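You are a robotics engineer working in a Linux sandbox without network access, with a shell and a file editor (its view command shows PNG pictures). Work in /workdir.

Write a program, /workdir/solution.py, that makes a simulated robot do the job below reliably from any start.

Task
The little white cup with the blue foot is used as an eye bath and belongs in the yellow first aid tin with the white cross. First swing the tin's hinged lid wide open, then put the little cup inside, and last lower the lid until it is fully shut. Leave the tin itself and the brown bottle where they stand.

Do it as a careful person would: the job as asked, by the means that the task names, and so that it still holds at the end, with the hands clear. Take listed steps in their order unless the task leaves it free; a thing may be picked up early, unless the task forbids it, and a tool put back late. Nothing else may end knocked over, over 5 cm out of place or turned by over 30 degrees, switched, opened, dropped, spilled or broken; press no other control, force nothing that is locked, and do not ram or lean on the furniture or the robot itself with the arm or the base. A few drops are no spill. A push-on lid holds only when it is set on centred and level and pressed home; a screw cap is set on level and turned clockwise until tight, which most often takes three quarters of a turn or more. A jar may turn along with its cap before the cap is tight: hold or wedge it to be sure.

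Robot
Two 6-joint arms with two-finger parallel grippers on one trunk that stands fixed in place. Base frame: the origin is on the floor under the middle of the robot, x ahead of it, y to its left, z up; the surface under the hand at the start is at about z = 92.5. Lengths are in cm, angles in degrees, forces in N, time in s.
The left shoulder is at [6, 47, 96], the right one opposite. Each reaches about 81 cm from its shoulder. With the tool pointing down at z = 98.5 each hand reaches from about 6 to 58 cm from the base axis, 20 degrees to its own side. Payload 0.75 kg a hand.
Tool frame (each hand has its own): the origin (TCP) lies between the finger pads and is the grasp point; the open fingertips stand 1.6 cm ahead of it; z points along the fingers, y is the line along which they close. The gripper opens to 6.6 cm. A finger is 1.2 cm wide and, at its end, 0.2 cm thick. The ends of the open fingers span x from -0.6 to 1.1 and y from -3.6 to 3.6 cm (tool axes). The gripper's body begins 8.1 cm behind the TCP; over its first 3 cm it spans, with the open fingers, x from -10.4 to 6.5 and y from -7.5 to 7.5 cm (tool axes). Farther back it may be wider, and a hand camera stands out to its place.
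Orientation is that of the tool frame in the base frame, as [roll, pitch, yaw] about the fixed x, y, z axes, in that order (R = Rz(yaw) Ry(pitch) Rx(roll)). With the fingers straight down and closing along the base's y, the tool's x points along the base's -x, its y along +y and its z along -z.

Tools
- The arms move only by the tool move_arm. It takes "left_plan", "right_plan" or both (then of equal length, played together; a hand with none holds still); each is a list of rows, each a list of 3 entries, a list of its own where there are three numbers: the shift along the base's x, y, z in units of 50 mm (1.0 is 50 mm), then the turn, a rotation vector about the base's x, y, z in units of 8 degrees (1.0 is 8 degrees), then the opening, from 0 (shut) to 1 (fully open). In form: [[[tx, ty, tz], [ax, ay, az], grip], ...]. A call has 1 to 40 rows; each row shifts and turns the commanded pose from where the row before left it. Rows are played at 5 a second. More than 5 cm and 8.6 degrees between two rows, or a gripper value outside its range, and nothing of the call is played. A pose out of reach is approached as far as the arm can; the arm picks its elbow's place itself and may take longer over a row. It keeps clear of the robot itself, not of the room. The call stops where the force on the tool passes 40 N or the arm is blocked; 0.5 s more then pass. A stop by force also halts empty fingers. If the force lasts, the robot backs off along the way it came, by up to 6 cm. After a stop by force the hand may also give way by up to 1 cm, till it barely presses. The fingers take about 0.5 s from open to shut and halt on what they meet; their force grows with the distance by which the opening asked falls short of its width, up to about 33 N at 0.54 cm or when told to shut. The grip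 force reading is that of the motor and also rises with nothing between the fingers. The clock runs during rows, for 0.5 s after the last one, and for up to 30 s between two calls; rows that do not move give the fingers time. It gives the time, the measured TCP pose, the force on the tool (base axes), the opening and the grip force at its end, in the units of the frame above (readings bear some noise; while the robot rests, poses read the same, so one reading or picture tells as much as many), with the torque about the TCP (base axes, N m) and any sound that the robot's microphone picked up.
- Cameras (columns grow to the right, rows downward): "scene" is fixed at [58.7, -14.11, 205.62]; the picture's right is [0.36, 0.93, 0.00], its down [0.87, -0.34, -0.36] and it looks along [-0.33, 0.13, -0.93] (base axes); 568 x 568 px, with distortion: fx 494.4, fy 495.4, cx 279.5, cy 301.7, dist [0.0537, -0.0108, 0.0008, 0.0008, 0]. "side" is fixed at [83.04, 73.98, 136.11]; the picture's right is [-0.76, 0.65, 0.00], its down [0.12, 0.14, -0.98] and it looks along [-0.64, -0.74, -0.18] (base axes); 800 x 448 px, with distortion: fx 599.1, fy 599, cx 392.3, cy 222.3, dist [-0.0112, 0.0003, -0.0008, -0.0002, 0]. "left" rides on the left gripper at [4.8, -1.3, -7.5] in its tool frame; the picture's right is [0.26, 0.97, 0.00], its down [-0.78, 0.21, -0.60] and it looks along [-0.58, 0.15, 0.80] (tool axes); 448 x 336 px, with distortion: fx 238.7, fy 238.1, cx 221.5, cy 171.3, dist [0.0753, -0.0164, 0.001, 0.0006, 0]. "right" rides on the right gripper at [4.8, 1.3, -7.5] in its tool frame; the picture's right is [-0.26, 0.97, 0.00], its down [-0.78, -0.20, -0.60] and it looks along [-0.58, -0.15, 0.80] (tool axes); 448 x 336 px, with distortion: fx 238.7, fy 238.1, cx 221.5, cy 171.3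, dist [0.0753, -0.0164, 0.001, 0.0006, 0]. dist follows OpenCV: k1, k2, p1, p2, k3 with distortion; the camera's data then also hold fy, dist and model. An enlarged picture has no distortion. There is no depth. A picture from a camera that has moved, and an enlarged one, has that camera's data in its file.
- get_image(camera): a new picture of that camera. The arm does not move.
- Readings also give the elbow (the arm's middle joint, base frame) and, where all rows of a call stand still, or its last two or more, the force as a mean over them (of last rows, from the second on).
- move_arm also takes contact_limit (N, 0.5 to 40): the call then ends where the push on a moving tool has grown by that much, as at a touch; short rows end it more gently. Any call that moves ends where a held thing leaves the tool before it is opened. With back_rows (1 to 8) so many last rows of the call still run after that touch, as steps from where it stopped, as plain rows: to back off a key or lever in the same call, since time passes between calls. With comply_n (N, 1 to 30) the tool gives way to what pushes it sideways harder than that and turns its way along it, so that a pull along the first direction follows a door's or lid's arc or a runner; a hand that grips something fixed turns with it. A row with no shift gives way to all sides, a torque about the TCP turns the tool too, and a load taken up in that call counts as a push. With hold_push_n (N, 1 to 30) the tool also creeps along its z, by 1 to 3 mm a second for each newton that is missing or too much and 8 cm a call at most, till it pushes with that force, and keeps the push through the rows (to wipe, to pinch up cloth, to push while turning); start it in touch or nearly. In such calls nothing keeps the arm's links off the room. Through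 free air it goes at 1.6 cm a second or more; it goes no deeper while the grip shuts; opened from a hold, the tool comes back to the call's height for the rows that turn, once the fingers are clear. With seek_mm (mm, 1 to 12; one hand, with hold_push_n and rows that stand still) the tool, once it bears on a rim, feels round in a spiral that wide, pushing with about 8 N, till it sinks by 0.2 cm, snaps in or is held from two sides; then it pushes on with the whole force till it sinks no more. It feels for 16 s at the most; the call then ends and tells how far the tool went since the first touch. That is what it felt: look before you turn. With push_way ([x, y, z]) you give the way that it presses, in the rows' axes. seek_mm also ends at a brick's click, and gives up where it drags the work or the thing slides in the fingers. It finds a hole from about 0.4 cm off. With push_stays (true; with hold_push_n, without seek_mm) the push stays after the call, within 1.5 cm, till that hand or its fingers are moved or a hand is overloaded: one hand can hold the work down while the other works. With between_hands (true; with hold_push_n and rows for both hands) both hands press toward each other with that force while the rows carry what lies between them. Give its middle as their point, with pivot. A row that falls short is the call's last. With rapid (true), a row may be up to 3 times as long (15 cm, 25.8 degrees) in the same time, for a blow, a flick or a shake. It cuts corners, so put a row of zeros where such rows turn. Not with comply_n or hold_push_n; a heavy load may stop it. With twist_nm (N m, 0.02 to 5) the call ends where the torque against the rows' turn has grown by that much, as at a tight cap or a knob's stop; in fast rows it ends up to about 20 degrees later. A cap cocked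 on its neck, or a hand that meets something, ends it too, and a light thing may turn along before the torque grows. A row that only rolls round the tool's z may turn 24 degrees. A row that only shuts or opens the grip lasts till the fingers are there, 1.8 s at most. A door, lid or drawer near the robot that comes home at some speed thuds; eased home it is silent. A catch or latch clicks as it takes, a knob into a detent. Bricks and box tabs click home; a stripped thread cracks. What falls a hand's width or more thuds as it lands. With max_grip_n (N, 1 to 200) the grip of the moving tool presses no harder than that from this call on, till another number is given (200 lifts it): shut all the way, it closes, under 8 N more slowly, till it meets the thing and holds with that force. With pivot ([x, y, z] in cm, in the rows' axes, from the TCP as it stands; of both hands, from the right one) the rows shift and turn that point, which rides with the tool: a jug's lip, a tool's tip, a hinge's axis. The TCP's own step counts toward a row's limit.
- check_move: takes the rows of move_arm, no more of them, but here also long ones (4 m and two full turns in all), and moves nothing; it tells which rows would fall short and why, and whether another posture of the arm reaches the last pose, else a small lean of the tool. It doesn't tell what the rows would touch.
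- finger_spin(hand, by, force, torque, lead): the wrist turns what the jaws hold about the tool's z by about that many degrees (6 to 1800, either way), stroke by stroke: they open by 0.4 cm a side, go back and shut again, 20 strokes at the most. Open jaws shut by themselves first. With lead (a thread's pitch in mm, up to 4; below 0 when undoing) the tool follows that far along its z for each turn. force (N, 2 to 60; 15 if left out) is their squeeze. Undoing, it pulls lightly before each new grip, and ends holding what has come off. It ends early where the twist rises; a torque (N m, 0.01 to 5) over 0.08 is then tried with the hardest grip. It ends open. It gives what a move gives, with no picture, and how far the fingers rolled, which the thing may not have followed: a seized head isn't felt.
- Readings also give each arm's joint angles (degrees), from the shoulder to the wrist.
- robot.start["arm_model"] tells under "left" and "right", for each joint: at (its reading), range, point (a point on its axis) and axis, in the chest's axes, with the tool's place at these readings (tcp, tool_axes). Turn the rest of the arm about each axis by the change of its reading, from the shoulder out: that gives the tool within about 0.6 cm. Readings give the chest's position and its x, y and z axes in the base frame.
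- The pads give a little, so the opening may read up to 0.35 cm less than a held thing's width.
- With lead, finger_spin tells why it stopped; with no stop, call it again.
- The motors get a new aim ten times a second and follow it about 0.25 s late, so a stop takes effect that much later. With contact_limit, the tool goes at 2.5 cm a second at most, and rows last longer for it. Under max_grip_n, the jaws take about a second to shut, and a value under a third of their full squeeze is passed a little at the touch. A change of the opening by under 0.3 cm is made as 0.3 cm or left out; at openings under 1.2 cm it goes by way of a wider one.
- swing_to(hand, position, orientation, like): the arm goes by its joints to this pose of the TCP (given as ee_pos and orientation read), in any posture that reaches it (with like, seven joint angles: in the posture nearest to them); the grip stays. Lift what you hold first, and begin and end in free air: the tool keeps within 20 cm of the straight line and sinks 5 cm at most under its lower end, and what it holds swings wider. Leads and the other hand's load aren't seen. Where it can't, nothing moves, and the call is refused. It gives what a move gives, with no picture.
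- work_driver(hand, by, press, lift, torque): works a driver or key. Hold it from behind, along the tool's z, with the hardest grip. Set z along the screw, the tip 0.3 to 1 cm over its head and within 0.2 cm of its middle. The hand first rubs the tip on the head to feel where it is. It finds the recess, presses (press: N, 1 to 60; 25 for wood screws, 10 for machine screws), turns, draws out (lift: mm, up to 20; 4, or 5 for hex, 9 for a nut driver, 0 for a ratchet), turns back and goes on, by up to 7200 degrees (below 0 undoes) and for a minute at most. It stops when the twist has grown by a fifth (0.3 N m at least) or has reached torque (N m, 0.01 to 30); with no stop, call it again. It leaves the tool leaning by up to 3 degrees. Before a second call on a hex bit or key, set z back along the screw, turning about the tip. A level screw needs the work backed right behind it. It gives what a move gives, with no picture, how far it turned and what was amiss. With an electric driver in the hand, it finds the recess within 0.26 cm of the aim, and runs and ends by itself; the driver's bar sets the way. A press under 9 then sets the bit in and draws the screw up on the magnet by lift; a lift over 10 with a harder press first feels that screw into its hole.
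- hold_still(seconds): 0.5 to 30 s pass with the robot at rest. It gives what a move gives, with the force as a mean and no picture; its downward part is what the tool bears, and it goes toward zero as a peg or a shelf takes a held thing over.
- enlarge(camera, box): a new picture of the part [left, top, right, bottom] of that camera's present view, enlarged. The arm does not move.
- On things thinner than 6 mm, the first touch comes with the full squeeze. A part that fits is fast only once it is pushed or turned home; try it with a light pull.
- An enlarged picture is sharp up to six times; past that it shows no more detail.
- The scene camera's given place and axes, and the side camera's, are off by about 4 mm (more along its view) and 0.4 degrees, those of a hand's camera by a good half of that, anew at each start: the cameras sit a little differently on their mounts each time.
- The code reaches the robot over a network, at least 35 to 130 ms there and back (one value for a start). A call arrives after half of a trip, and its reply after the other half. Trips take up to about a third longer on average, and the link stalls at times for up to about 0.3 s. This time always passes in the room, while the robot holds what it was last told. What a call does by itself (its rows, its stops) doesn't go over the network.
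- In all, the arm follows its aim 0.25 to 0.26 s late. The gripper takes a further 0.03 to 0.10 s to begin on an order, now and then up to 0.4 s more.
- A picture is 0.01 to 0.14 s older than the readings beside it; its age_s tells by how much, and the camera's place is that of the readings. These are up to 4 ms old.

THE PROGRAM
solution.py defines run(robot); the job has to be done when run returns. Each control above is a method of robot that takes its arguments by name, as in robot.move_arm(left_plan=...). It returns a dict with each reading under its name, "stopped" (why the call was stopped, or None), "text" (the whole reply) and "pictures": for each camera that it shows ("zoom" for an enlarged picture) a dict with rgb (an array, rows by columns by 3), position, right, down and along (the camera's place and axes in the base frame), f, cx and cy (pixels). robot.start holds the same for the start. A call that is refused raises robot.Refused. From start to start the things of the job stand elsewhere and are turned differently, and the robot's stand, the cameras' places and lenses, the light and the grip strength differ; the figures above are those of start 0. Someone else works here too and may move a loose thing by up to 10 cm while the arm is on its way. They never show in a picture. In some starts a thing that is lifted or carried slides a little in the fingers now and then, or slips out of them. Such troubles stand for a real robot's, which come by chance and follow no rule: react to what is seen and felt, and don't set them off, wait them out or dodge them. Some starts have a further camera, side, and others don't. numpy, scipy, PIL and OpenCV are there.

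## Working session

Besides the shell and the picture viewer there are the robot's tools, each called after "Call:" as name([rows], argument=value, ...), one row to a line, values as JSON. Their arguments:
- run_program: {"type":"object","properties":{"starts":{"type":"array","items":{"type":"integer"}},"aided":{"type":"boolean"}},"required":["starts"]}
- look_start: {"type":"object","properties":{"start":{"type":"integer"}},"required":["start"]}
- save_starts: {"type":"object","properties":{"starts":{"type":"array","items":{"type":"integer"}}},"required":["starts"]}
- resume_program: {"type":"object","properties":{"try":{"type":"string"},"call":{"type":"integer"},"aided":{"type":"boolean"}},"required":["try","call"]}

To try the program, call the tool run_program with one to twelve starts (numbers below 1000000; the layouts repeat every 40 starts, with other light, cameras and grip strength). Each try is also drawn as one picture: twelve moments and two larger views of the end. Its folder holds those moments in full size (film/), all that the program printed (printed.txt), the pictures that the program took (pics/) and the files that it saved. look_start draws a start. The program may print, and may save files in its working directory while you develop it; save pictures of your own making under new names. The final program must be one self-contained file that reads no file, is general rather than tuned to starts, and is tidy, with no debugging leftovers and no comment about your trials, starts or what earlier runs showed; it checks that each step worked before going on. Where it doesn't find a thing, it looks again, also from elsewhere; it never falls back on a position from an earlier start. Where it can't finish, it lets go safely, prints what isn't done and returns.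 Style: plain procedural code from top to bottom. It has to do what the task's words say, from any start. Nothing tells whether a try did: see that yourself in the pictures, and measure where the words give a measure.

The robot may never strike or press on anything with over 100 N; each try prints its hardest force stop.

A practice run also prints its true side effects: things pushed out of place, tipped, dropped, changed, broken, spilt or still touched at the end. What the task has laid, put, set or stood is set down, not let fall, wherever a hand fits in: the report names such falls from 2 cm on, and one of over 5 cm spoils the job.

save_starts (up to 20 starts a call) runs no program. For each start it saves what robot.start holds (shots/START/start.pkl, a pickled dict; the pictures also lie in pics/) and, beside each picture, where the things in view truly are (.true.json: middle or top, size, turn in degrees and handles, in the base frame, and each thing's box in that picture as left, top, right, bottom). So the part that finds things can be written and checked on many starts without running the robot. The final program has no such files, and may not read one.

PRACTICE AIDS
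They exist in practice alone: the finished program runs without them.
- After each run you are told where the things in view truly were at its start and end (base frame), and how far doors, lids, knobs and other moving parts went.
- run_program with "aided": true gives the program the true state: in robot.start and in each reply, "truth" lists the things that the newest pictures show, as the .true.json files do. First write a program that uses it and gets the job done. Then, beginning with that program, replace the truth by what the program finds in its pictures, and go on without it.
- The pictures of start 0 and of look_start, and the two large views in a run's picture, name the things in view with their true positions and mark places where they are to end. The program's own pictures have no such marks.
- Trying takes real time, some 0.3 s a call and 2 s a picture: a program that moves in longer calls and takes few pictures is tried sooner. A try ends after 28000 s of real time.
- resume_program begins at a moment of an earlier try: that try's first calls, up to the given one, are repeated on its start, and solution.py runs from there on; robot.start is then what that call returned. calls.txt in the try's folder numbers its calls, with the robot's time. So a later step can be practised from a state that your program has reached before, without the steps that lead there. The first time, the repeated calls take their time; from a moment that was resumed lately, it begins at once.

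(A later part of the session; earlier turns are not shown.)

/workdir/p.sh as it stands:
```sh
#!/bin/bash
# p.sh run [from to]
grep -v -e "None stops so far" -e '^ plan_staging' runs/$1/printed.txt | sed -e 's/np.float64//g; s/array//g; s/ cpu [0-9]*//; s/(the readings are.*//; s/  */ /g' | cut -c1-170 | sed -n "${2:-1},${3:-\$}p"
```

```bash
cd /workdir; ./p.sh 011_start8 | grep -v -e "egg cup" | head -130
```

```text
 TRUE first aid tin lid (-0.0,) #1
 TRUE first aid tin (52.8, 3.1, 99.5, 0, 85.0) #1
 TRUE medicine bottle (57.0, -23.3, 101.0, 0, 0) #1
 FIT 1 find [52.31 3.79 -4.61 -0. 0.01 0.03 -0. ] share 0.97 206/213 sd [0.2 0.2 0.2 0. 0.1 0.1 0.1] #1
 plan_look t=None #2 +0 cost 0.0 left [ 35.3 5.93 116.86] hpr(-60,45,-90)
 travel t=8.2 #4 +2 left off 0.30 at [ 35.3 5.93 116.86] hpr(-60,45,-90)
 FIT 2 tin [ 1.56 0.72 0.73 0.38 -0.15 -0.41 -0. ] share 0.91 116/128 sd [0.6 0.8 0.8 0.5 0.6 0.4 0. ] #5
survey t=8.2 #6 +2 tin [52.31 3.79 -4.61] lid 0.0 cup [ 36.63 -18.34 0.74 0. ] inside False bottle [ 56.87 -22.63] spots 34
 plan_opening t=8.2 #6 +0 cost 5.1 ('left', -1, (5.149031562104609), ([11.18, 87.74, -4.71, 15.04]))
 travel t=25.4 #8 +2 left off 0.23 at [ 56.25 22.07 105.91] hpr(-97,-5,105)
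 FIT 3 tin [ 0.45 2.76 -0.7 0.05 -0.59 0.08 -0. ] share 0.76 37/50 0/0 sd [1.2 1. 1.9 0.9 0.4 0.6 0. ] #9
 creep t=30.9 #15 +6 off 0.24 at [ 59.82 17.29 106. ] hpr(-97,-5,105)
 FIT 4 tin [ 0.62 2.3 -0.25 0.06 -0.68 0.11 -0. ] share 0.67 94/135 40/63 sd [0.4 0.4 0.3 0.2 0.1 0.2 0. ] #16
 creep t=36.1 #22 +6 off 0.13 at [ 58.9 16.37 107.08] hpr(-97,-5,105)
 FIT 5 tin [ 0.64 1.99 0.04 0.29 -0.73 0.01 0. ] share 0.75 114/139 51/82 sd [0.3 0.3 0.2 0.1 0.1 0.1 0. ] #23
 TRUE first aid tin (52.5, 3.0, 99.5, 0, 86.0) #29
 TRUE first aid tin lid (2.2,) #39
 TRUE first aid tin lid (4.8,) #45
 TRUE first aid tin lid (7.7,) #47
 TRUE first aid tin lid (9.9,) #52
 TRUE first aid tin lid (12.3,) #55
 creep t=62.7 #55 +32 off 0.14 at [ 57.71 16.46 112.19] hpr(-97,-5,105)
 TRUE first aid tin (52.4, 2.9, 99.5, 0, 86.0) #56
 FIT 6 tin [ 0.64 1.63 0.21 0.22 -0.78 -0.2 13.7 ] share 0.52 79/149 28/62 sd [0.4 0.5 0.3 0.2 0.1 0.2 0.6] #56
 TRUE first aid tin (52.0, 3.0, 99.5, 0, 88.0) #59
 TRUE first aid tin lid (33.2,) #61
 TRUE first aid tin (51.7, 3.1, 99.5, 0, 90.0) #65
 TRUE first aid tin lid (55.5,) #67
 TRUE first aid tin lid (80.4,) #73
 creep t=85.0 #81 +1 off 0.17 at [ 50.51 21.12 119.39] hpr(-97,-5,105)
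open_lid t=85.0 #81 +71 
 TRUE first aid tin lid (84.8,) #82
 TRUE first aid tin (51.5, 3.2, 99.5, 0, 91.0) #82
 travel t=95.7 #84 +3 left off 0.15 at [ 30.03 47.03 115.85] hpr(-166,90,-166)
 FIT 7 find [51.25 3.87 1.11 85.23 0. -0. -0. ] share 1.00 151/152 sd [0.2 0.2 0.3 0.8 0.1 0.1 0.1] #85
 plan_look t=95.7 #85 +0 cost 0.0 left [ 52.59 23.8 112.06] hpr(-60,-0,135)
 travel t=106.9 #87 +2 left off 0.22 at [ 52.59 23.8 112.06] hpr(-60,-0,135)
 FIT 8 tin [ 0.45 1.2 0.35 0.44 -0.82 -0.49 86.91] share 0.78 88/116 11/12 sd [0.4 0.5 0.4 0.3 0.1 0.3 1.6] #88
survey t=106.9 #89 +5 tin [51.25 3.87 1.11] lid 86.9 cup [ 36.63 -18.34 1.2 0. ] inside False bottle [ 56.88 -22.63] spots 24
 plan_opening t=106.9 #89 +0 cost 6.8 ('left', -1, (6.813592952208352), ([ 10.16, 74.7 , 1.01, -23.46]))
 travel t=135.6 #95 +6 left off 0.29 at [ 52.86 18.34 120.06] hpr(-104,1,67)
 FIT 9 tin [-0.46 -0.17 -0.45 0.08 -0.15 0.07 86.88] share 0.95 36/38 sd [0.5 2.7 1.3 1.1 0.4 0.7 1.5] #96
 creep t=139.2 #100 +4 off 0.12 at [ 51.84 16.13 121.9 ] hpr(-104,1,67)
 FIT 10 tin [-0.7 -0.06 -0.49 0.09 -0.15 -0.01 86.9 ] share 0.81 13/16 sd [0.6 0.9 0.6 0.4 0.4 0.3 1.4] #101
open_lid RAISED the hand camera doesn't show the tin where it was seen t=139.2 #101 
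Trouble: the hand camera doesn't show the tin where it was seen
 creep t=143.2 #104 +3 off 0.47 at [ 52.15 19.79 120.75] hpr(-104,1,67)
 travel t=155.4 #107 +3 left off 0.37 at [ 30.03 47.03 115.85] hpr(-166,90,-166)
 FIT 11 find [51.25 3.87 1.1 85.46 0. -0. 0. ] share 0.99 150/151 sd [0.2 0.2 0.3 0.7 0.1 0.1 0.1] #108
 plan_look t=155.4 #108 +0 cost 0.0 left [ 57.71 22.77 112.06] hpr(-75,-0,135)
 travel t=165.9 #110 +2 left off 0.18 at [ 57.71 22.77 112.06] hpr(-75,-0,135)
 FIT 12 tin [ 0.4 1.79 -0.78 -0.45 -0.75 -0.25 88.56] share 0.84 102/118 38/48 sd [0.5 0.6 0.5 0.3 0.1 0.3 2.1] #111
survey t=165.9 #112 +5 tin [51.25 3.87 1.1 ] lid 88.6 cup [ 36.63 -18.34 0.72 0. ] inside False bottle [ 56.88 -22.63] spots 24
 plan_carrying t=165.9 #112 +0 cost 8.9 left grip hpr(180,35,180) spin 130 seats 3 [51.38 -3.13 99.9 ]
 travel t=205.1 #115 +3 left off 0.34 at [ 31.83 -12.73 102.23] hpr(-49,35,180)
 FIT 13 cup [-0.62 -0.6 0.19 0.08 -1.08 0.51] share 0.90 62/70 sd [1.4 1.1 2.5 0.9 0.8 0.6] #116
 creep t=209.6 #121 +5 off 0.17 at [ 34.33 -15.66 98.96] hpr(-49,35,180)
 FIT 14 cup [-0.47 -0.3 0.23 -0.06 -0.92 0.33] share 0.90 79/89 sd [0.7 0.6 1.3 0.4 0.3 0.2] #122
 creep t=215.5 #129 +7 off 0.16 at [ 36.2 -17.84 96.95] hpr(-49,35,180)
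 FIT 15 cup [ 0.16 0.14 0.11 -0.21 -0.72 0.09] share 0.97 101/104 sd [0.5 0.5 1.3 0.3 0.3 0.1] #130
 creep t=219.2 #134 +4 off 0.11 at [ 36.2 -17.84 96.95] hpr(-49,35,180)
 set_gap t=220.8 #135 +1 4.25
 creep t=222.4 #137 +2 off 0.71 at [ 36.2 -17.84 101.95] hpr(-49,35,180)
 FIT 16 grip [-0.97 0.33 -0.06 -0.18 0.05] share 0.93 69/75 sd [0.5 1. 0. 0. 0. ] #138
 creep t=224.7 #139 +1 off 0.86 at [ 35.44 -16.02 103.03] hpr(-50,35,180)
pick_cup t=224.7 #139 +23 
 plan_lowering t=224.7 #139 +0 cost 6.6 ('left', (6.647733652261929), ([ 0.47, 2.97, -268.66, 7.45, 1.36, -0.11, 0.52, 0.51, -6.4 , 0.34, 0.52])) foot [ 51.01 11.39 100.6
 NOTE 237.2 None left hand out of reach, approached as far as the arm can: row 29 (row 29: the arm is stretched; short by 0.5 cm and 4.0 degrees) #140
 NOTE 238.1 None left hand out of reach, approached as far as the arm can: row 1 (row 1: the arm is stretched; short by 0.3 cm and 3.0 degrees) #141
 travel t=251.2 #145 +6 left off 0.21 at [ 50.53 22.01 120.73] hpr(-90,35,178)
 FIT 17 grip [-0.21 1.43 0.06 0.02 -0. ] share 0.97 72/74 sd [0.5 0.6 0. 0. 0. ] #146
 FIT 18 tin [ 0.64 2.35 1.56 -0.2 -1.3 -0.8 87.8 ] share 0.97 55/55 19/22 sd [0.4 0.9 0.6 0.3 0.3 0.3 1.3] #146
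 creep t=262.2 #158 +12 off 0.36 at [ 51.6 12.66 113.66] hpr(-91,35,176)
 TRUE first aid tin lid (85.4,) #159
 FIT 19 grip [ 0.12 0.24 -0.03 0.05 -0.04] share 0.96 72/75 sd [0.5 0.6 0. 0. 0. ] #159
 FIT 20 tin [ 0.66 2.41 1.65 -0.08 -1.31 -0.76 88.56] share 0.37 16/60 16/27 sd [0.5 0.7 0.6 0.3 0.3 0.3 1.5] #159
 creep t=267.5 #165 +6 off 0.14 at [ 51.37 12.62 109.32] hpr(-91,32,176)
 FIT 21 grip [-1.82 0.83 -0.01 -0.05 0.05] share 0.77 55/73 sd [1. 0.8 0. 0. 0.1] #166
 FIT 22 tin [ 0.79 2.38 1.48 0.07 -1.16 -0.56 88.56] share 0.43 16/61 27/44 sd [0.5 0.7 0.5 0.2 0.3 0.3 1.5] #166
 NOTE 281.4 stopped in row 1 (left hand): the force on the tool passed its limit at 40 N 
creep RAISED the left arm was stopped (stopped in row 1 (left hand): the force on the tool passed its limit at 40 N 
set_cup_down RAISED the left arm was stopped (stopped in row 1 (left hand): the force on the tool passed its limit at 40 N 
Trouble: the left arm was stopped (stopped in row 1 (left hand): the force on the tool passed its limit at 40 N 
 creep t=285.5 #186 +4 off 0.18 at [ 53.35 14.87 115.45] hpr(-91,31,176)
 TRUE first aid tin lid (85.5,) #187
 TRUE first aid tin (51.3, 3.3, 99.5, 0, 91.0) #187
 travel t=293.4 #188 +2 left off 0.23 at [ 30.03 47.03 115.85] hpr(-166,90,-166)
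 FIT 23 find [51.14 3.94 1.65 85.7 0. -0. 0. ] share 0.99 150/151 sd [0.2 0.2 0.3 0.8 0.1 0.1 0.1] #189
 plan_look t=293.4 #189 +0 cost 0.0 left [ 57.59 22.85 112.06] hpr(-75,-0,135)
 travel t=304.7 #192 +3 left off 0.12 at [ 57.59 22.85 112.06] hpr(-75,-0,135)
 FIT 24 grip [ 1.53 -1.14 -0.04 -0.03 0.02] share 0.64 47/74 sd [0.5 0.6 0. 0. 0.1] #193
 FIT 25 tin [ 1.7 0.72 -0.39 0.2 -0.27 -0.81 86.84] share 0.98 45/46 0/0 0/0 sd [1.3 1.3 1.9 0.9 0.7 0.6 4.1] #193
survey t=304.7 #193 +5 tin [51.14 3.94 1.65] lid 86.8 cup None inside False bottle [ 56.88 -22.64] spots 26
 plan_lowering t=304.7 #193 +0 cost 12.2 ('left', (12.229327978761363), ([ 0.49, 17.93, 179.51, -4.49, -0.15, -0.01, 0.02, 0.11, 0.22, -0. , -0.04])) foot [39.99 30.02 92
 travel t=329.9 #196 +3 left off 0.25 at [ 39.69 22.32 121.06] hpr(-2,41,178)
 FIT 26 grip [ 0.22 0.01 -0.02 0.03 -0.02] share 1.00 72/72 sd [0.5 0.6 0. 0. 0. ] #197
 FIT 27 tin [-0.01 0.22 1.6 -0.04 -0.19 0.04 86.84] share 1.00 45/46 sd [1.1 1.4 1. 1.1 1.1 1. 1.5] #197
 creep t=341.0 #210 +13 off 0.17 at [ 39.75 30.13 105.82] hpr(-2,40,178)
 FIT 28 grip [-0.17 -0.02 -0.03 0.03 0.04] share 1.00 71/71 sd [0.5 0.6 0. 0. 0. ] #211
 FIT 29 tin [ 0.07 0.59 1.26 0.08 -0.34 -0. 86.84] share 1.00 54/54 sd [0.6 0.5 0.6 0.4 0.3 0.3 1.5] #211
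 creep t=346.2 #217 +6 off 0.17 at [ 39.8 30.12 101.61] hpr(-2,41,178)
 FIT 30 grip [ 0.07 -0.05 0.01 -0.01 -0.01] share 1.00 72/72 sd [0.5 0.6 0. 0. 0. ] #218
 FIT 31 tin [ 0.18 0.47 1.06 0.19 -0.44 -0.02 86.84] share 1.00 59/59 sd [0.7 0.6 0.5 0.3 0.3 0.3 1.5] #218
 creep t=348.1 #220 +2 off 0.08 at [39.79 30.13 99.47] hpr(-2,41,178)
 heights [99.26 99.05 98.72 98.5 98.29 98.11 97.78 97.6 97.36 97.24 97.22 97.18 97.18 97.18]
 set_gap t=362.5 #236 +1 6.58
 creep t=371.0 #246 +10 off 0.12 at [ 39.78 30.12 103.72] hpr(-2,41,178)
 creep t=373.3 #247 +1 off 0.16 at [ 39.84 30.2 103.93] hpr(-1,41,178)
set_cup_down t=373.3 #247 +51 
 travel t=383.9 #250 +3 left off 0.06 at [ 30.03 47.03 115.85] hpr(-166,90,-166)
 FIT 32 find [51.14 3.94 1.65 85.91 0. -0. 0. ] share 1.00 151/151 sd [0.2 0.2 0.3 0.8 0.1 0.1 0.1] #251
 plan_look t=383.9 #251 +0 cost 0.0 left [ 57.59 22.84 112.06] hpr(-75,-0,135)
 travel t=394.4 #253 +2 left off 0.20 at [ 57.59 22.84 112.06] hpr(-75,-0,135)
 FIT 33 tin [ 0.08 2.35 -0.65 -0.43 -0.82 -0.03 87.86] share 0.85 103/118 38/48 sd [0.4 0.6 0.5 0.3 0.1 0.3 2.1] #254
 inside 0.009259259
survey t=394.4 #256 +5 tin [51.14 3.94 1.65] lid 87.9 cup [40.73 30.11 -4.5 0. ] inside False bottle [ 56.88 -22.63] spots 24
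 plan_opening t=394.4 #256 +0 cost 6.7 ('left', -1, (6.717027632910529), ([ 10.1 , 72.82, -0.51, -24.6 ]))
 travel t=416.6 #259 +3 left off 0.14 at [ 52.53 18.12 120.18] hpr(-106,-1,65)
 FIT 34 tin [-0.44 3.05 -0.92 0.33 -0.2 0.69 87.83] share 1.00 31/31 0/0 sd [0.5 2.6 2.3 1.1 1. 0.6 1.5] #260
 creep t=422.1 #266 +6 off 0.39 at [ 51.56 16.12 121.88] hpr(-106,-1,65)
 FIT 35 tin [-0.6 3.12 -0.93 0.34 -0.2 0.64 87.87] share 0.76 13/17 sd [0.6 0.9 1. 0.4 0.4 0.3 1.5] #267
open_lid RAISED the hand camera doesn't show the tin where it was seen t=422.1 #267 
Trouble: the hand camera doesn't show the tin where it was seen
 creep t=425.3 #269 +2 off 0.83 at [ 51.93 19.61 121.89] hpr(-105,-0,66)
 travel t=437.6 #272 +3 left off 0.21 at [ 30.03 47.03 115.85] hpr(-166,90,-166)
 FIT 36 find [51.14 3.94 1.66 85.7 0. -0. 0. ] share 0.99 150/151 sd [0.2 0.2 0.3 0.8 0.1 0.1 0.1] #273
 plan_look t=437.6 #273 +0 cost 0.0 left [ 57.59 22.84 112.06] hpr(-75,-0,135)
 travel t=448.0 #275 +2 left off 0.15 at [ 57.59 22.84 112.06] hpr(-75,-0,135)
 FIT 37 tin [ 0.15 2.12 -0.82 -0.53 -0.8 -0.08 88.79] share 0.86 103/118 38/47 sd [0.4 0.6 0.5 0.3 0.1 0.3 2.1] #276
 inside 0.00077160494
```

View /workdir/runs/011_start8/film.png

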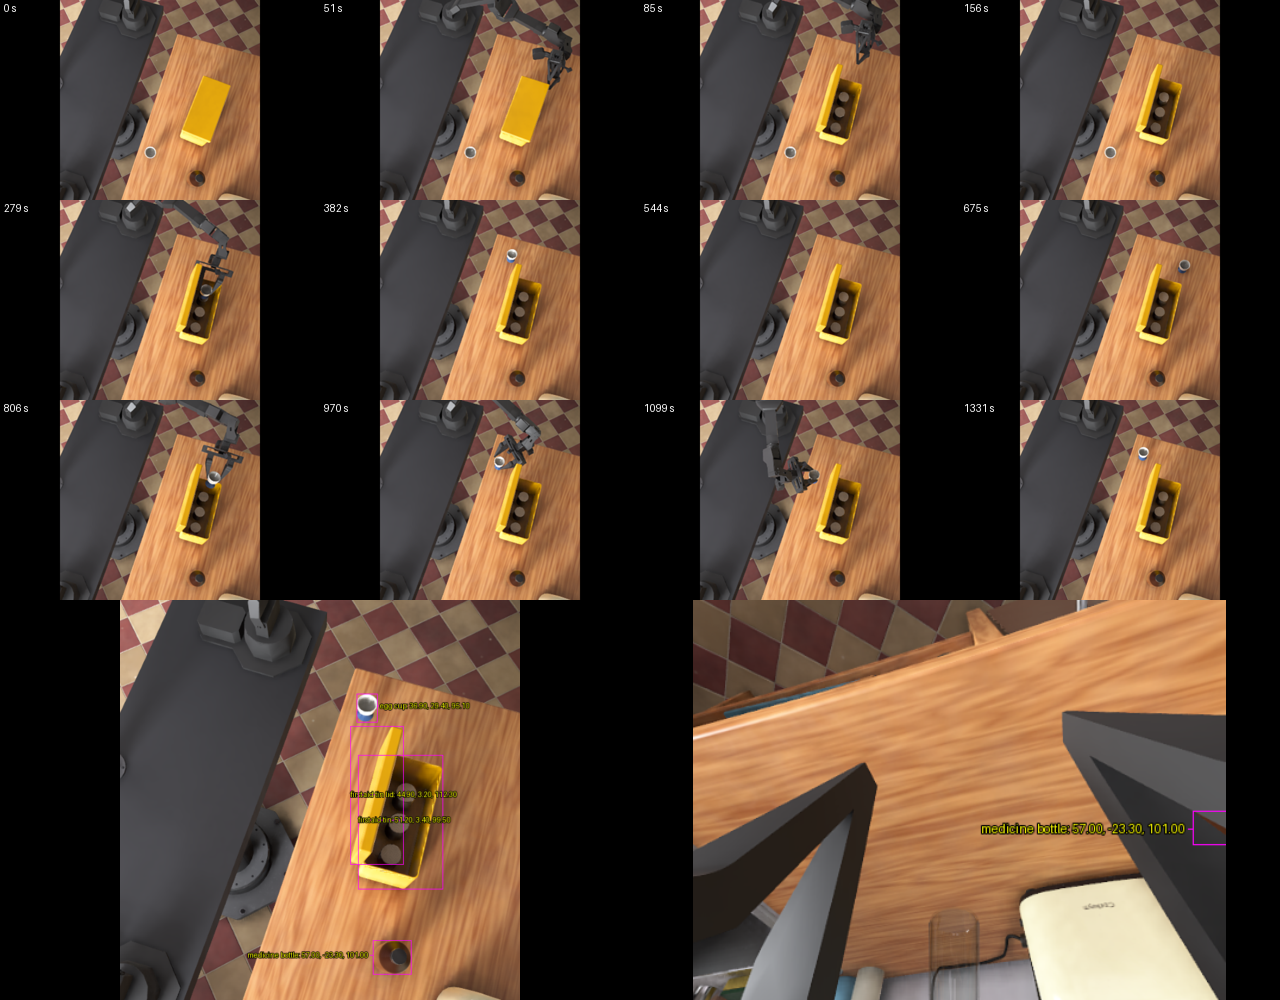

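```bash
cd /workdir && wc -l parts/*.py && cat parts/a_head.py parts/b_arm.py
```

```text
  165 parts/a_head.py
   71 parts/b_arm.py
  135 parts/c_see.py
  249 parts/d_find.py
  282 parts/e_plan.py
  146 parts/f_move.py
  254 parts/g_look.py
  152 parts/h_job.py
 1454 total
"""Open the first aid tin, stand the little cup in it and shut the lid again.

Lengths are in cm and angles in degrees. The tin's frame has its origin under the middle of the tin,
x toward the side with the cross, y along the hinge and z up.
"""
import itertools

import cv2
import numpy as np
from scipy.spatial.transform import Rotation

HANDS = ("left", "right")
UP = np.array([0.0, 0.0, 1.0])

# The counter; appliances stand along its back
COUNTER = 92.5
BACK_OF_COUNTER = 60.0
APPLIANCE_TOP = COUNTER + 19.0
MAP_CORNER, MAP_SIZE = np.array([10.0, -75.0]), (90, 150)

# The arms
SHOULDER = {"left": np.array([6.0, 47.0, 96.0]), "right": np.array([6.0, -47.0, 96.0])}
UPPER_ARM = np.array([5.955, 0.0, 30.0])
FOREARM = 30.0
WRIST_TO_TCP = 19.97
LONGEST_REACH = 60.3
JOINT_LOW = np.array([-150.0, -70.0, 8.0, -165.0, 16.0, -168.0])
JOINT_HIGH = np.array([150.0, 67.0, 165.0, 165.0, 122.0, 168.0])
LEVEL_TOOL = np.array([[0.0, 0.0, 1.0], [0.0, 1.0, 0.0], [-1.0, 0.0, 0.0]])

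# The gripper. A finger's cross sections: z, least and greatest x, inner and outer y beyond the gap.
FULL_GAP, LOOSE_GAP, LEAST_HELD = 6.6, 5.7, 3.0
GRIP_POINT = np.array([0.3, 0.0, 0.6])
FINGER = np.array([[1.6, -0.14, 0.86, 0.0, 0.17],
                   [-2.3, -1.67, 1.62, 0.44, 2.02],
                   [-4.5, -2.7, 2.5, 0.5, 2.6],
                   [-7.2, -2.0, 2.0, 0.5, 2.6]])

# The tin, as boxes in its frame, and the bandage rolls that stand in it
BODY = np.array([[-5.5, -12.0, 0.0], [5.5, 12.0, 14.0]])
HOLLOW = np.array([[-5.3, -11.8, 7.4], [5.3, 11.8, 99.0]])
LID = np.array([[-5.45, -12.2, 14.1], [6.1, 12.2, 16.5]])
HINGE = np.array([-5.5, 0.0, 14.1])
CROSS_HEIGHT, CROSS_ARM, CROSS_BAR = 7.9, 4.6, 1.65
ROLL_TOPS = np.array([[0.0, -7.0, 7.4], [0.0, 0.0, 7.4], [0.0, 7.0, 7.4]])
ROLL_RADIUS = 2.2
WIDE_OPEN, OPEN_ENOUGH, SHUT_ENOUGH = 96.0, 88.0, 2.0

# The cup (bowl, stem, foot) and the bottle (body, shoulder, cap), as radius and height
CUP = [[(2.4, 5.2), (2.0, 2.9), (1.2, 2.3)], [(0.7, 2.3), (0.7, 1.2)], [(0.7, 1.2), (2.0, 0.0)]]
CUP_RADIUS, FOOT_RADIUS, CUP_HEIGHT, BOWL_HEIGHT = 2.4, 2.0, 5.2, 4.35
CUP_BALLS = np.array([[0.0, 0.0, 4.2, 2.4], [1.4, 1.4, 1.8, 0.0], [1.4, -1.4, 1.8, 0.0], [-1.4, 1.4, 1.8, 0.0], [-1.4, -1.4, 1.8, 0.0]])
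LYING = 85.6
BOTTLE = [[(3.0, 0.0), (3.0, 11.2)], [(3.0, 11.2), (1.3, 14.8)], [(1.45, 14.8), (1.45, 17.0)]]
BOTTLE_RADIUS, BOTTLE_HEIGHT = 3.0, 17.0

# Costs of plans: from here on the cup is handed over by way of the counter, or a plan is refused
RELAY_COST, TOO_RISKY = 3.0, 25.0
FREE_ROOM = 5.0
MOST_ROUNDS = 14


class Unfinished(Exception):
    """A step could not be done."""


# ---------------------------------------------------------------- geometry

def turn(axis, angle):
    """Rotation matrices about the x, y or z axis, for one angle or an array of them."""
    angle = np.radians(np.asarray(angle, float))
    k = "xyz".index(axis)
    i, j = (k + 1) % 3, (k + 2) % 3
    matrix = np.zeros(angle.shape + (3, 3))
    matrix[..., k, k] = 1.0
    matrix[..., i, i] = matrix[..., j, j] = np.cos(angle)
    matrix[..., j, i] = np.sin(angle)
    matrix[..., i, j] = -np.sin(angle)
    return matrix


def turn_by(vector):
    return Rotation.from_rotvec(vector, degrees=True).as_matrix()


def turn_between(first, second):
    return Rotation.from_matrix(second @ first.T).as_rotvec(degrees=True)


def aim(heading, pitch, roll):
    """Tool axes for fingers that point along a heading, pitched down and rolled."""
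    return turn("z", heading) @ turn("y", pitch) @ turn("x", roll) @ LEVEL_TOOL


def length(vectors):
    return np.sqrt(np.sum(np.square(vectors), axis=-1))


def grid(*axes):
    return np.array(list(itertools.product(*axes)), float)


def box_distance(points, box):
    """Distance from a box, below zero inside it."""
    beyond = np.maximum(box[0] - points, points - box[1])
    return length(np.maximum(beyond, 0.0)) + np.minimum(beyond.max(axis=-1), 0.0)


def from_tin(tin, points):
    """Base coordinates of points in the frame of a tin that stands at (x, y, yaw)."""
    return np.asarray(points, float) @ turn("z", tin[2]).T + [tin[0], tin[1], COUNTER]


def into_tin(tin, points):
    return (points - np.array([tin[0], tin[1], COUNTER])) @ turn("z", tin[2])


def swung(points, angle):
    """Points of the shut lid (tin frame) when the lid stands open by the angle."""
    x, y, z = np.moveaxis(np.asarray(points, float) - HINGE, -1, 0)
    cos, sin = np.cos(np.radians(angle)), np.sin(np.radians(angle))
    return np.stack(np.broadcast_arrays(x * cos - z * sin, y, x * sin + z * cos), axis=-1) + HINGE


def rounded_box(box, corner, edge):
    """Vertices of a box with rounded upright corners and rounded top and bottom edges."""
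    points = []
    for sx, sy, sz in itertools.product((0, 1), repeat=3):
        sign = np.array([sx, sy, sz]) * 2 - 1
        centre = box[[sx, sy, sz], [0, 1, 2]] - sign * [corner, corner, edge]
        for around, rise in np.radians(grid((0, 30, 60, 90), (0, 45, 90))):
            radius = corner - edge * (1 - np.cos(rise))
            points.append(centre + sign * [radius * np.cos(around), radius * np.sin(around), edge * np.sin(rise)])
    return np.array(points)


def turned_shape(profile):
    """Vertices of the solid that a list of (radius, height) sweeps about the z axis."""
    around = np.radians(np.arange(0, 360, 15))
    return np.vstack([np.c_[r * np.cos(around), r * np.sin(around), np.full(len(around), z)] for r, z in profile])


def between(start, end, count):
    return start + np.linspace(0, 1, count)[:, None] * (end - start)


def finger_shape(side, gap, depths):
    """Corners of a finger's cross sections at these depths (tool frame); side is 1 or -1."""
    sections = [[np.interp(-z, -FINGER[:, 0], column) for column in FINGER.T] for z in depths]
    return np.array([[x, side * (gap / 2 + y), z] for z, x0, x1, y0, y1 in sections for x in (x0, x1) for y in (y0, y1)])


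BODY_SHAPE = rounded_box(BODY, 1.0, 0.3)
LID_SHAPE = rounded_box(LID, 0.5, 0.5)
CROSS_SHAPE = [grid([BODY[1, 0]], (-a, a), (CROSS_HEIGHT - b, CROSS_HEIGHT + b))
               for a, b in ((CROSS_ARM, CROSS_BAR), (CROSS_BAR, CROSS_ARM))]
HINGE_SHAPE = grid((-5.4, -4.9), (-11.0, 11.0), [13.5])
MOUTH_SHAPE = grid((-4.9, 4.9), (-11.2, 11.2), [BODY[1, 2]])
ROLL_SHAPE = [turned_shape([(ROLL_RADIUS, 0.0), (ROLL_RADIUS, -7.0)]) + top for top in ROLL_TOPS]
CUP_SHAPE = [turned_shape(profile) for profile in CUP]
BOTTLE_SHAPE = [turned_shape(profile) for profile in BOTTLE]
GRIP_AXES = aim(0, np.arange(35, 146, 5), 0)
GRIPS = (BOWL_HEIGHT * UP - GRIP_AXES @ GRIP_POINT, GRIP_AXES)


# ---------------------------------------------------------------- the arm's shape and reach

def pose_of(reading, hand):
    roll, pitch, yaw = reading[hand + "_orientation"]
    return np.array(reading[hand + "_ee_pos"], float), turn("z", yaw) @ turn("y", pitch) @ turn("x", roll)


def apply(axes, vectors):
    return (axes @ np.asarray(vectors, float)[..., None])[..., 0]


def tool_pose(hand, joints):
    """The TCP's place and axes for joint angles (arrays of them are taken too)."""
    waist, shoulder, elbow, twist, bend, roll = np.moveaxis(joints, -1, 0)
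    forearm = turn("z", waist) @ turn("y", shoulder + elbow - 90)
    wrist = SHOULDER[hand] + turn("z", waist) @ turn("y", shoulder) @ UPPER_ARM + FOREARM * forearm[..., 0]
    axes = forearm @ turn("x", twist) @ turn("y", bend) @ turn("x", roll) @ LEVEL_TOOL
    return wrist + WRIST_TO_TCP * axes[..., 2], axes


def joints_for(hand, place, axes):
    """Joint angles for poses of the TCP, and the slack to the arm's limits (below zero: out of reach)."""
    wrist = place - WRIST_TO_TCP * axes[..., 2] - SHOULDER[hand]
    span, upper = length(wrist), length(UPPER_ARM)
    rise = np.degrees(np.arcsin(wrist[..., 2] / span))
    at_shoulder, at_wrist = (np.degrees(np.arccos(np.clip((a * a + span * span - b * b) / (2 * a * span), -1, 1)))
                             for a, b in ((upper, FOREARM), (FOREARM, upper)))
    waist = np.degrees(np.arctan2(wrist[..., 1], wrist[..., 0]))
    shoulder = 90 - rise - at_shoulder - np.degrees(np.arctan2(UPPER_ARM[0], UPPER_ARM[2]))
    rest = turn("y", rise - at_wrist) @ turn("z", -waist) @ axes @ LEVEL_TOOL.T
    joints = np.stack([waist, shoulder, at_wrist - rise - shoulder + 90,
                       np.degrees(np.arctan2(rest[..., 1, 0], -rest[..., 2, 0])),
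                       np.degrees(np.arccos(np.clip(rest[..., 0, 0], -1, 1))),
                       np.degrees(np.arctan2(rest[..., 0, 1], rest[..., 0, 2]))], axis=-1)
    margin = np.minimum(joints - JOINT_LOW, JOINT_HIGH - joints).min(axis=-1)
    return joints, np.minimum(LONGEST_REACH - span, margin / 4)


def hand_balls(hand):
    """Balls (x, y, z, radius in the tool frame) that cover the rail, both cameras and the wrist."""
    side = -1 if hand == "left" else 1
    return np.vstack([grid((-1.0, 1.0), np.linspace(-6.4, 6.4, 6), [-8.3], [1.3]),
                      grid((-2.6, 2.6), (-2.5, 0.0, 2.5), [-9.2], [1.0]),
                      grid([-9.3], (-1.1, 1.1), [-10.7], [1.8]), grid([-7.2], (-1.1, 1.1), [-11.8], [1.8]),
                      [[5.3, 1.3 * side, -7.7, 1.35], [3.3, 0.8 * side, -8.2, 0.6], [-5.0, 0.0, -12.2, 1.6],
                       [-1.0, 0.0, -11.3, 3.0], [0.0, 0.0, -15.0, 3.3], [0.0, 0.0, -19.5, 3.5]]])


def finger_balls(gap, *pushers):
    """Points on the fingers, as balls of no size; the ends of the fingers on the pushers' sides are left out."""
    depths = np.array([1.6, 0.3, -1.0, -1.7, -2.3, -3.0, -3.7, -4.5, -5.5, -6.5])
    points = np.vstack([finger_shape(side, gap, depths[2:] if side in pushers else depths) for side in (1, -1)])
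    return np.c_[points, np.zeros(len(points))]


def placed(balls, place, axes):
    """Balls of the tool frame in the base frame, for poses of the TCP."""
    centres = place[..., None, :] + balls[:, :3] @ np.swapaxes(axes, -1, -2)
    return np.concatenate([centres, np.broadcast_to(balls[:, 3:], centres.shape[:-1] + (1,))], axis=-1)


def arm_balls(hand, place, axes):
    """Balls that cover the forearm and the hand without its fingers."""
    joints, _ = joints_for(hand, place, axes)
    forearm = (turn("z", joints[..., 0]) @ turn("y", joints[..., 1] + joints[..., 2] - 90))[..., 0]
    back = np.array([[4.0], [8.0], [13.0], [19.0], [25.0], [30.0]])
    centres = (place - WRIST_TO_TCP * axes[..., 2])[..., None, :] - back * forearm[..., None, :]
    balls = np.concatenate([centres, np.full(centres.shape[:-1] + (1,), 3.3)], axis=-1)
    return np.concatenate([placed(hand_balls(hand), place, axes), balls], axis=-2)
```

```bash
cd /workdir && cat parts/c_see.py
```

```text
# ---------------------------------------------------------------- pictures

def pixels(view, points):
    """Where points show in a view, and how far ahead of the camera they lie."""
    seen = (points - view["place"]) @ view["axes"].T
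    return seen[..., :2] / np.maximum(seen[..., 2:], 0.05) * view["focal"] + view["centre"], seen[..., 2]


def rays(view, spots):
    flat = (np.asarray(spots, float) - view["centre"]) / view["focal"]
    return np.concatenate([flat, np.ones(flat.shape[:-1] + (1,))], axis=-1) @ view["axes"]


def sample(image, spots, outside=0.0):
    """An image's values at an array of pixel positions."""
    flat = spots.reshape(-1, 2)
    padded = np.zeros((-(-len(flat) // 1024) * 1024 or 1024, 2), np.float32)
    padded[:len(flat)] = np.clip(flat, -9999, 9999)
    values = cv2.remap(image, padded.reshape(-1, 1024, 2), None, cv2.INTER_LINEAR, borderValue=outside)
    return values.ravel()[:len(flat)].reshape(spots.shape[:-1])


def hull(view, part):
    """Numbers of the vertices that outline a convex part in a view, and all its vertices' pixels."""
    spots, depth = pixels(view, part)
    ahead = np.flatnonzero(depth > 1.0)
    if len(ahead) < 3:
        return ahead[:0], spots
    return ahead[cv2.convexHull(spots[ahead].astype(np.float32), returnPoints=False).ravel()], spots


def silhouette(view, parts, grow=0):
    """Mask of what convex parts cover in a view, widened by some pixels."""
    mask = np.zeros(view["light"].shape, np.uint8)
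    for part in parts:
        corners, spots = hull(view, part)
        if len(corners):
            cv2.fillConvexPoly(mask, np.round(spots[corners] * 8).astype(np.int32), 1, shift=3)
    if grow:
        mask = cv2.dilate(mask, cv2.getStructuringElement(cv2.MORPH_ELLIPSE, (2 * grow + 1, 2 * grow + 1)))
    return mask.astype(np.float32)


def make_view(picture):
    """A picture freed of distortion, with its camera and the colour measures that tell things apart."""
    focal = np.array([picture["f"], picture.get("fy", picture["f"])])
    centre = np.array([picture["cx"], picture["cy"]])
    rgb = np.asarray(picture["rgb"], np.float32)
    shown = np.ones(rgb.shape[:2], np.float32)
    if picture.get("dist") is not None:
        lens = np.array([[focal[0], 0, centre[0]], [0, focal[1], centre[1]], [0, 0, 1]])
        rgb, shown = (cv2.undistort(image, lens, np.asarray(picture["dist"], float)) for image in (rgb, shown))
    red, green, blue = cv2.split(rgb)
    bleached = np.maximum(green - blue - 1.5 * (red - green), 0)
    return {"place": np.array(picture["position"], float), "focal": focal, "centre": centre, "doubt": 0.1,
            "axes": np.array([picture["right"], picture["down"], picture["along"]], float),
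            "light": np.log(rgb.max(axis=2) + 12),
            "yellow": np.clip((green - blue + bleached) / (red + 12), 0.15, 0.75),
            "pale": np.minimum(blue / (red + 12), 0.9),
            "blue": (blue - red) / (blue + red + 24),
            "warm": (red - blue) / (red + 12),
            "hidden": (shown < 0.99).astype(np.float32)}


def outline(view, parts):
    """Samples along the outline of a union of convex parts.

    Gives for each the numbers of the two vertices it lies between, its share of the way and its outward normal.
    """
    covered = silhouette(view, parts)
    found, first = [], 0
    for part in parts:
        corners, spots = hull(view, part)
        if len(corners) >= 3:
            start, end = corners, np.roll(corners, -1)
            edges = spots[end] - spots[start]
            way = np.r_[0, np.cumsum(length(edges))]
            at = np.arange(1.0, way[-1], 4.0)
            k = np.searchsorted(way, at) - 1
            share = (at - way[k]) / (way[k + 1] - way[k])
            normal = np.c_[edges[k, 1], -edges[k, 0]] / length(edges[k])[:, None]
            free = sample(covered, spots[start[k]] + share[:, None] * edges[k] + 3 * normal, 1.0) < 0.5
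            found.append(np.c_[first + start[k], first + end[k], share, normal][free])
        first += len(part)
    found = np.vstack(found) if found else np.zeros((0, 5))
    return found[:, 0].astype(int), found[:, 1].astype(int), found[:, 2:3], found[:, 3:]


def edge_offsets(measure, hidden, spots, normals, span):
    """How far along each normal the measure steps down, how sharply, and whether the spot can be seen."""
    steps = np.arange(-span - 3, span + 4)
    line = spots[:, None] + steps[:, None] * normals[:, None]
    values, covered = sample(measure, line), sample(hidden, line, 1.0) > 0.01
    n = 2 * span + 1
    drop = sum(w * (values[:, 3 - k:3 - k + n] - values[:, 3 + k:3 + k + n]) for k, w in ((1, 0.4), (2, 0.4), (3, 0.2)))
    drop[covered[:, :n] | covered[:, 6:]] = 0.0
    best = np.argmax(drop * np.exp(-0.5 * (steps[3:-3] / span) ** 2), axis=1).clip(1, n - 2)
    before, peak, after = (drop[np.arange(len(spots)), best + k] for k in (-1, 0, 1))
    between = np.clip(0.5 * (after - before) / np.maximum(2 * peak - before - after, 1e-3), -1, 1)
    return best - span + between, peak, ~(covered[:, span] | covered[:, span + 6])


def fit_outlines(view, model, guess, doubt, spans):
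    """Fit a model's outlines to a view, with a guess of its numbers and the doubt in each.

    model(numbers) gives layers: (convex parts, a measure that is higher on them than around them, what hides them).
    The search narrows through the spans (pixels). Gives the numbers, the share of the visible outline that
    lies on an edge, the count of those samples and the numbers' covariance.
    """
    guess, doubt = np.asarray(guess, float), np.asarray(doubt, float)
    numbers = guess.copy()
    for span in spans:
        layers = model(numbers)
        nudged = [model(numbers + 0.001 * step) for step in np.diag(doubt)]
        slopes, offsets, sharpness, visible = [], [], [], []
        for k, (parts, measure, hidden) in enumerate(layers):
            start, end, share, normals = outline(view, parts)
            corners = [pixels(view, np.vstack(other[k][0]))[0] for other in [layers] + nudged]
            spots, *moved = [c[start] * (1 - share) + c[end] * share for c in corners]
            slopes.append(np.stack([np.sum((m - spots) * normals, axis=1) / 0.001 for m in moved], axis=1))
            for values, found in zip((offsets, sharpness, visible), edge_offsets(measure, hidden, spots, normals, span)):
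                values.append(found)
        slopes, offsets, sharpness, visible = (np.concatenate(v) for v in (slopes, offsets, sharpness, visible))
        trust = visible * np.clip((sharpness - 0.05) / 0.15, 0, 1)
        away, step = (numbers - guess) / doubt, np.zeros(len(guess))
        for scale in (1.0, 0.5, 0.25, 0.2):
            noise = max(scale * span, 0.8)
            weight = trust / (1 + ((offsets - slopes @ step) / noise) ** 2) ** 2 / (6 * noise ** 2)
            knowledge = slopes.T @ (slopes * weight[:, None]) + np.eye(len(guess))
            step = np.linalg.solve(knowledge, slopes.T @ (weight * offsets) - away)
        numbers = numbers + step * doubt
    count = np.sum((trust > 0.3) & (np.abs(offsets - slopes @ step) < 1.5))
    return numbers, count / max(visible.sum(), 1), count, np.linalg.inv(knowledge) * np.outer(doubt, doubt)
```

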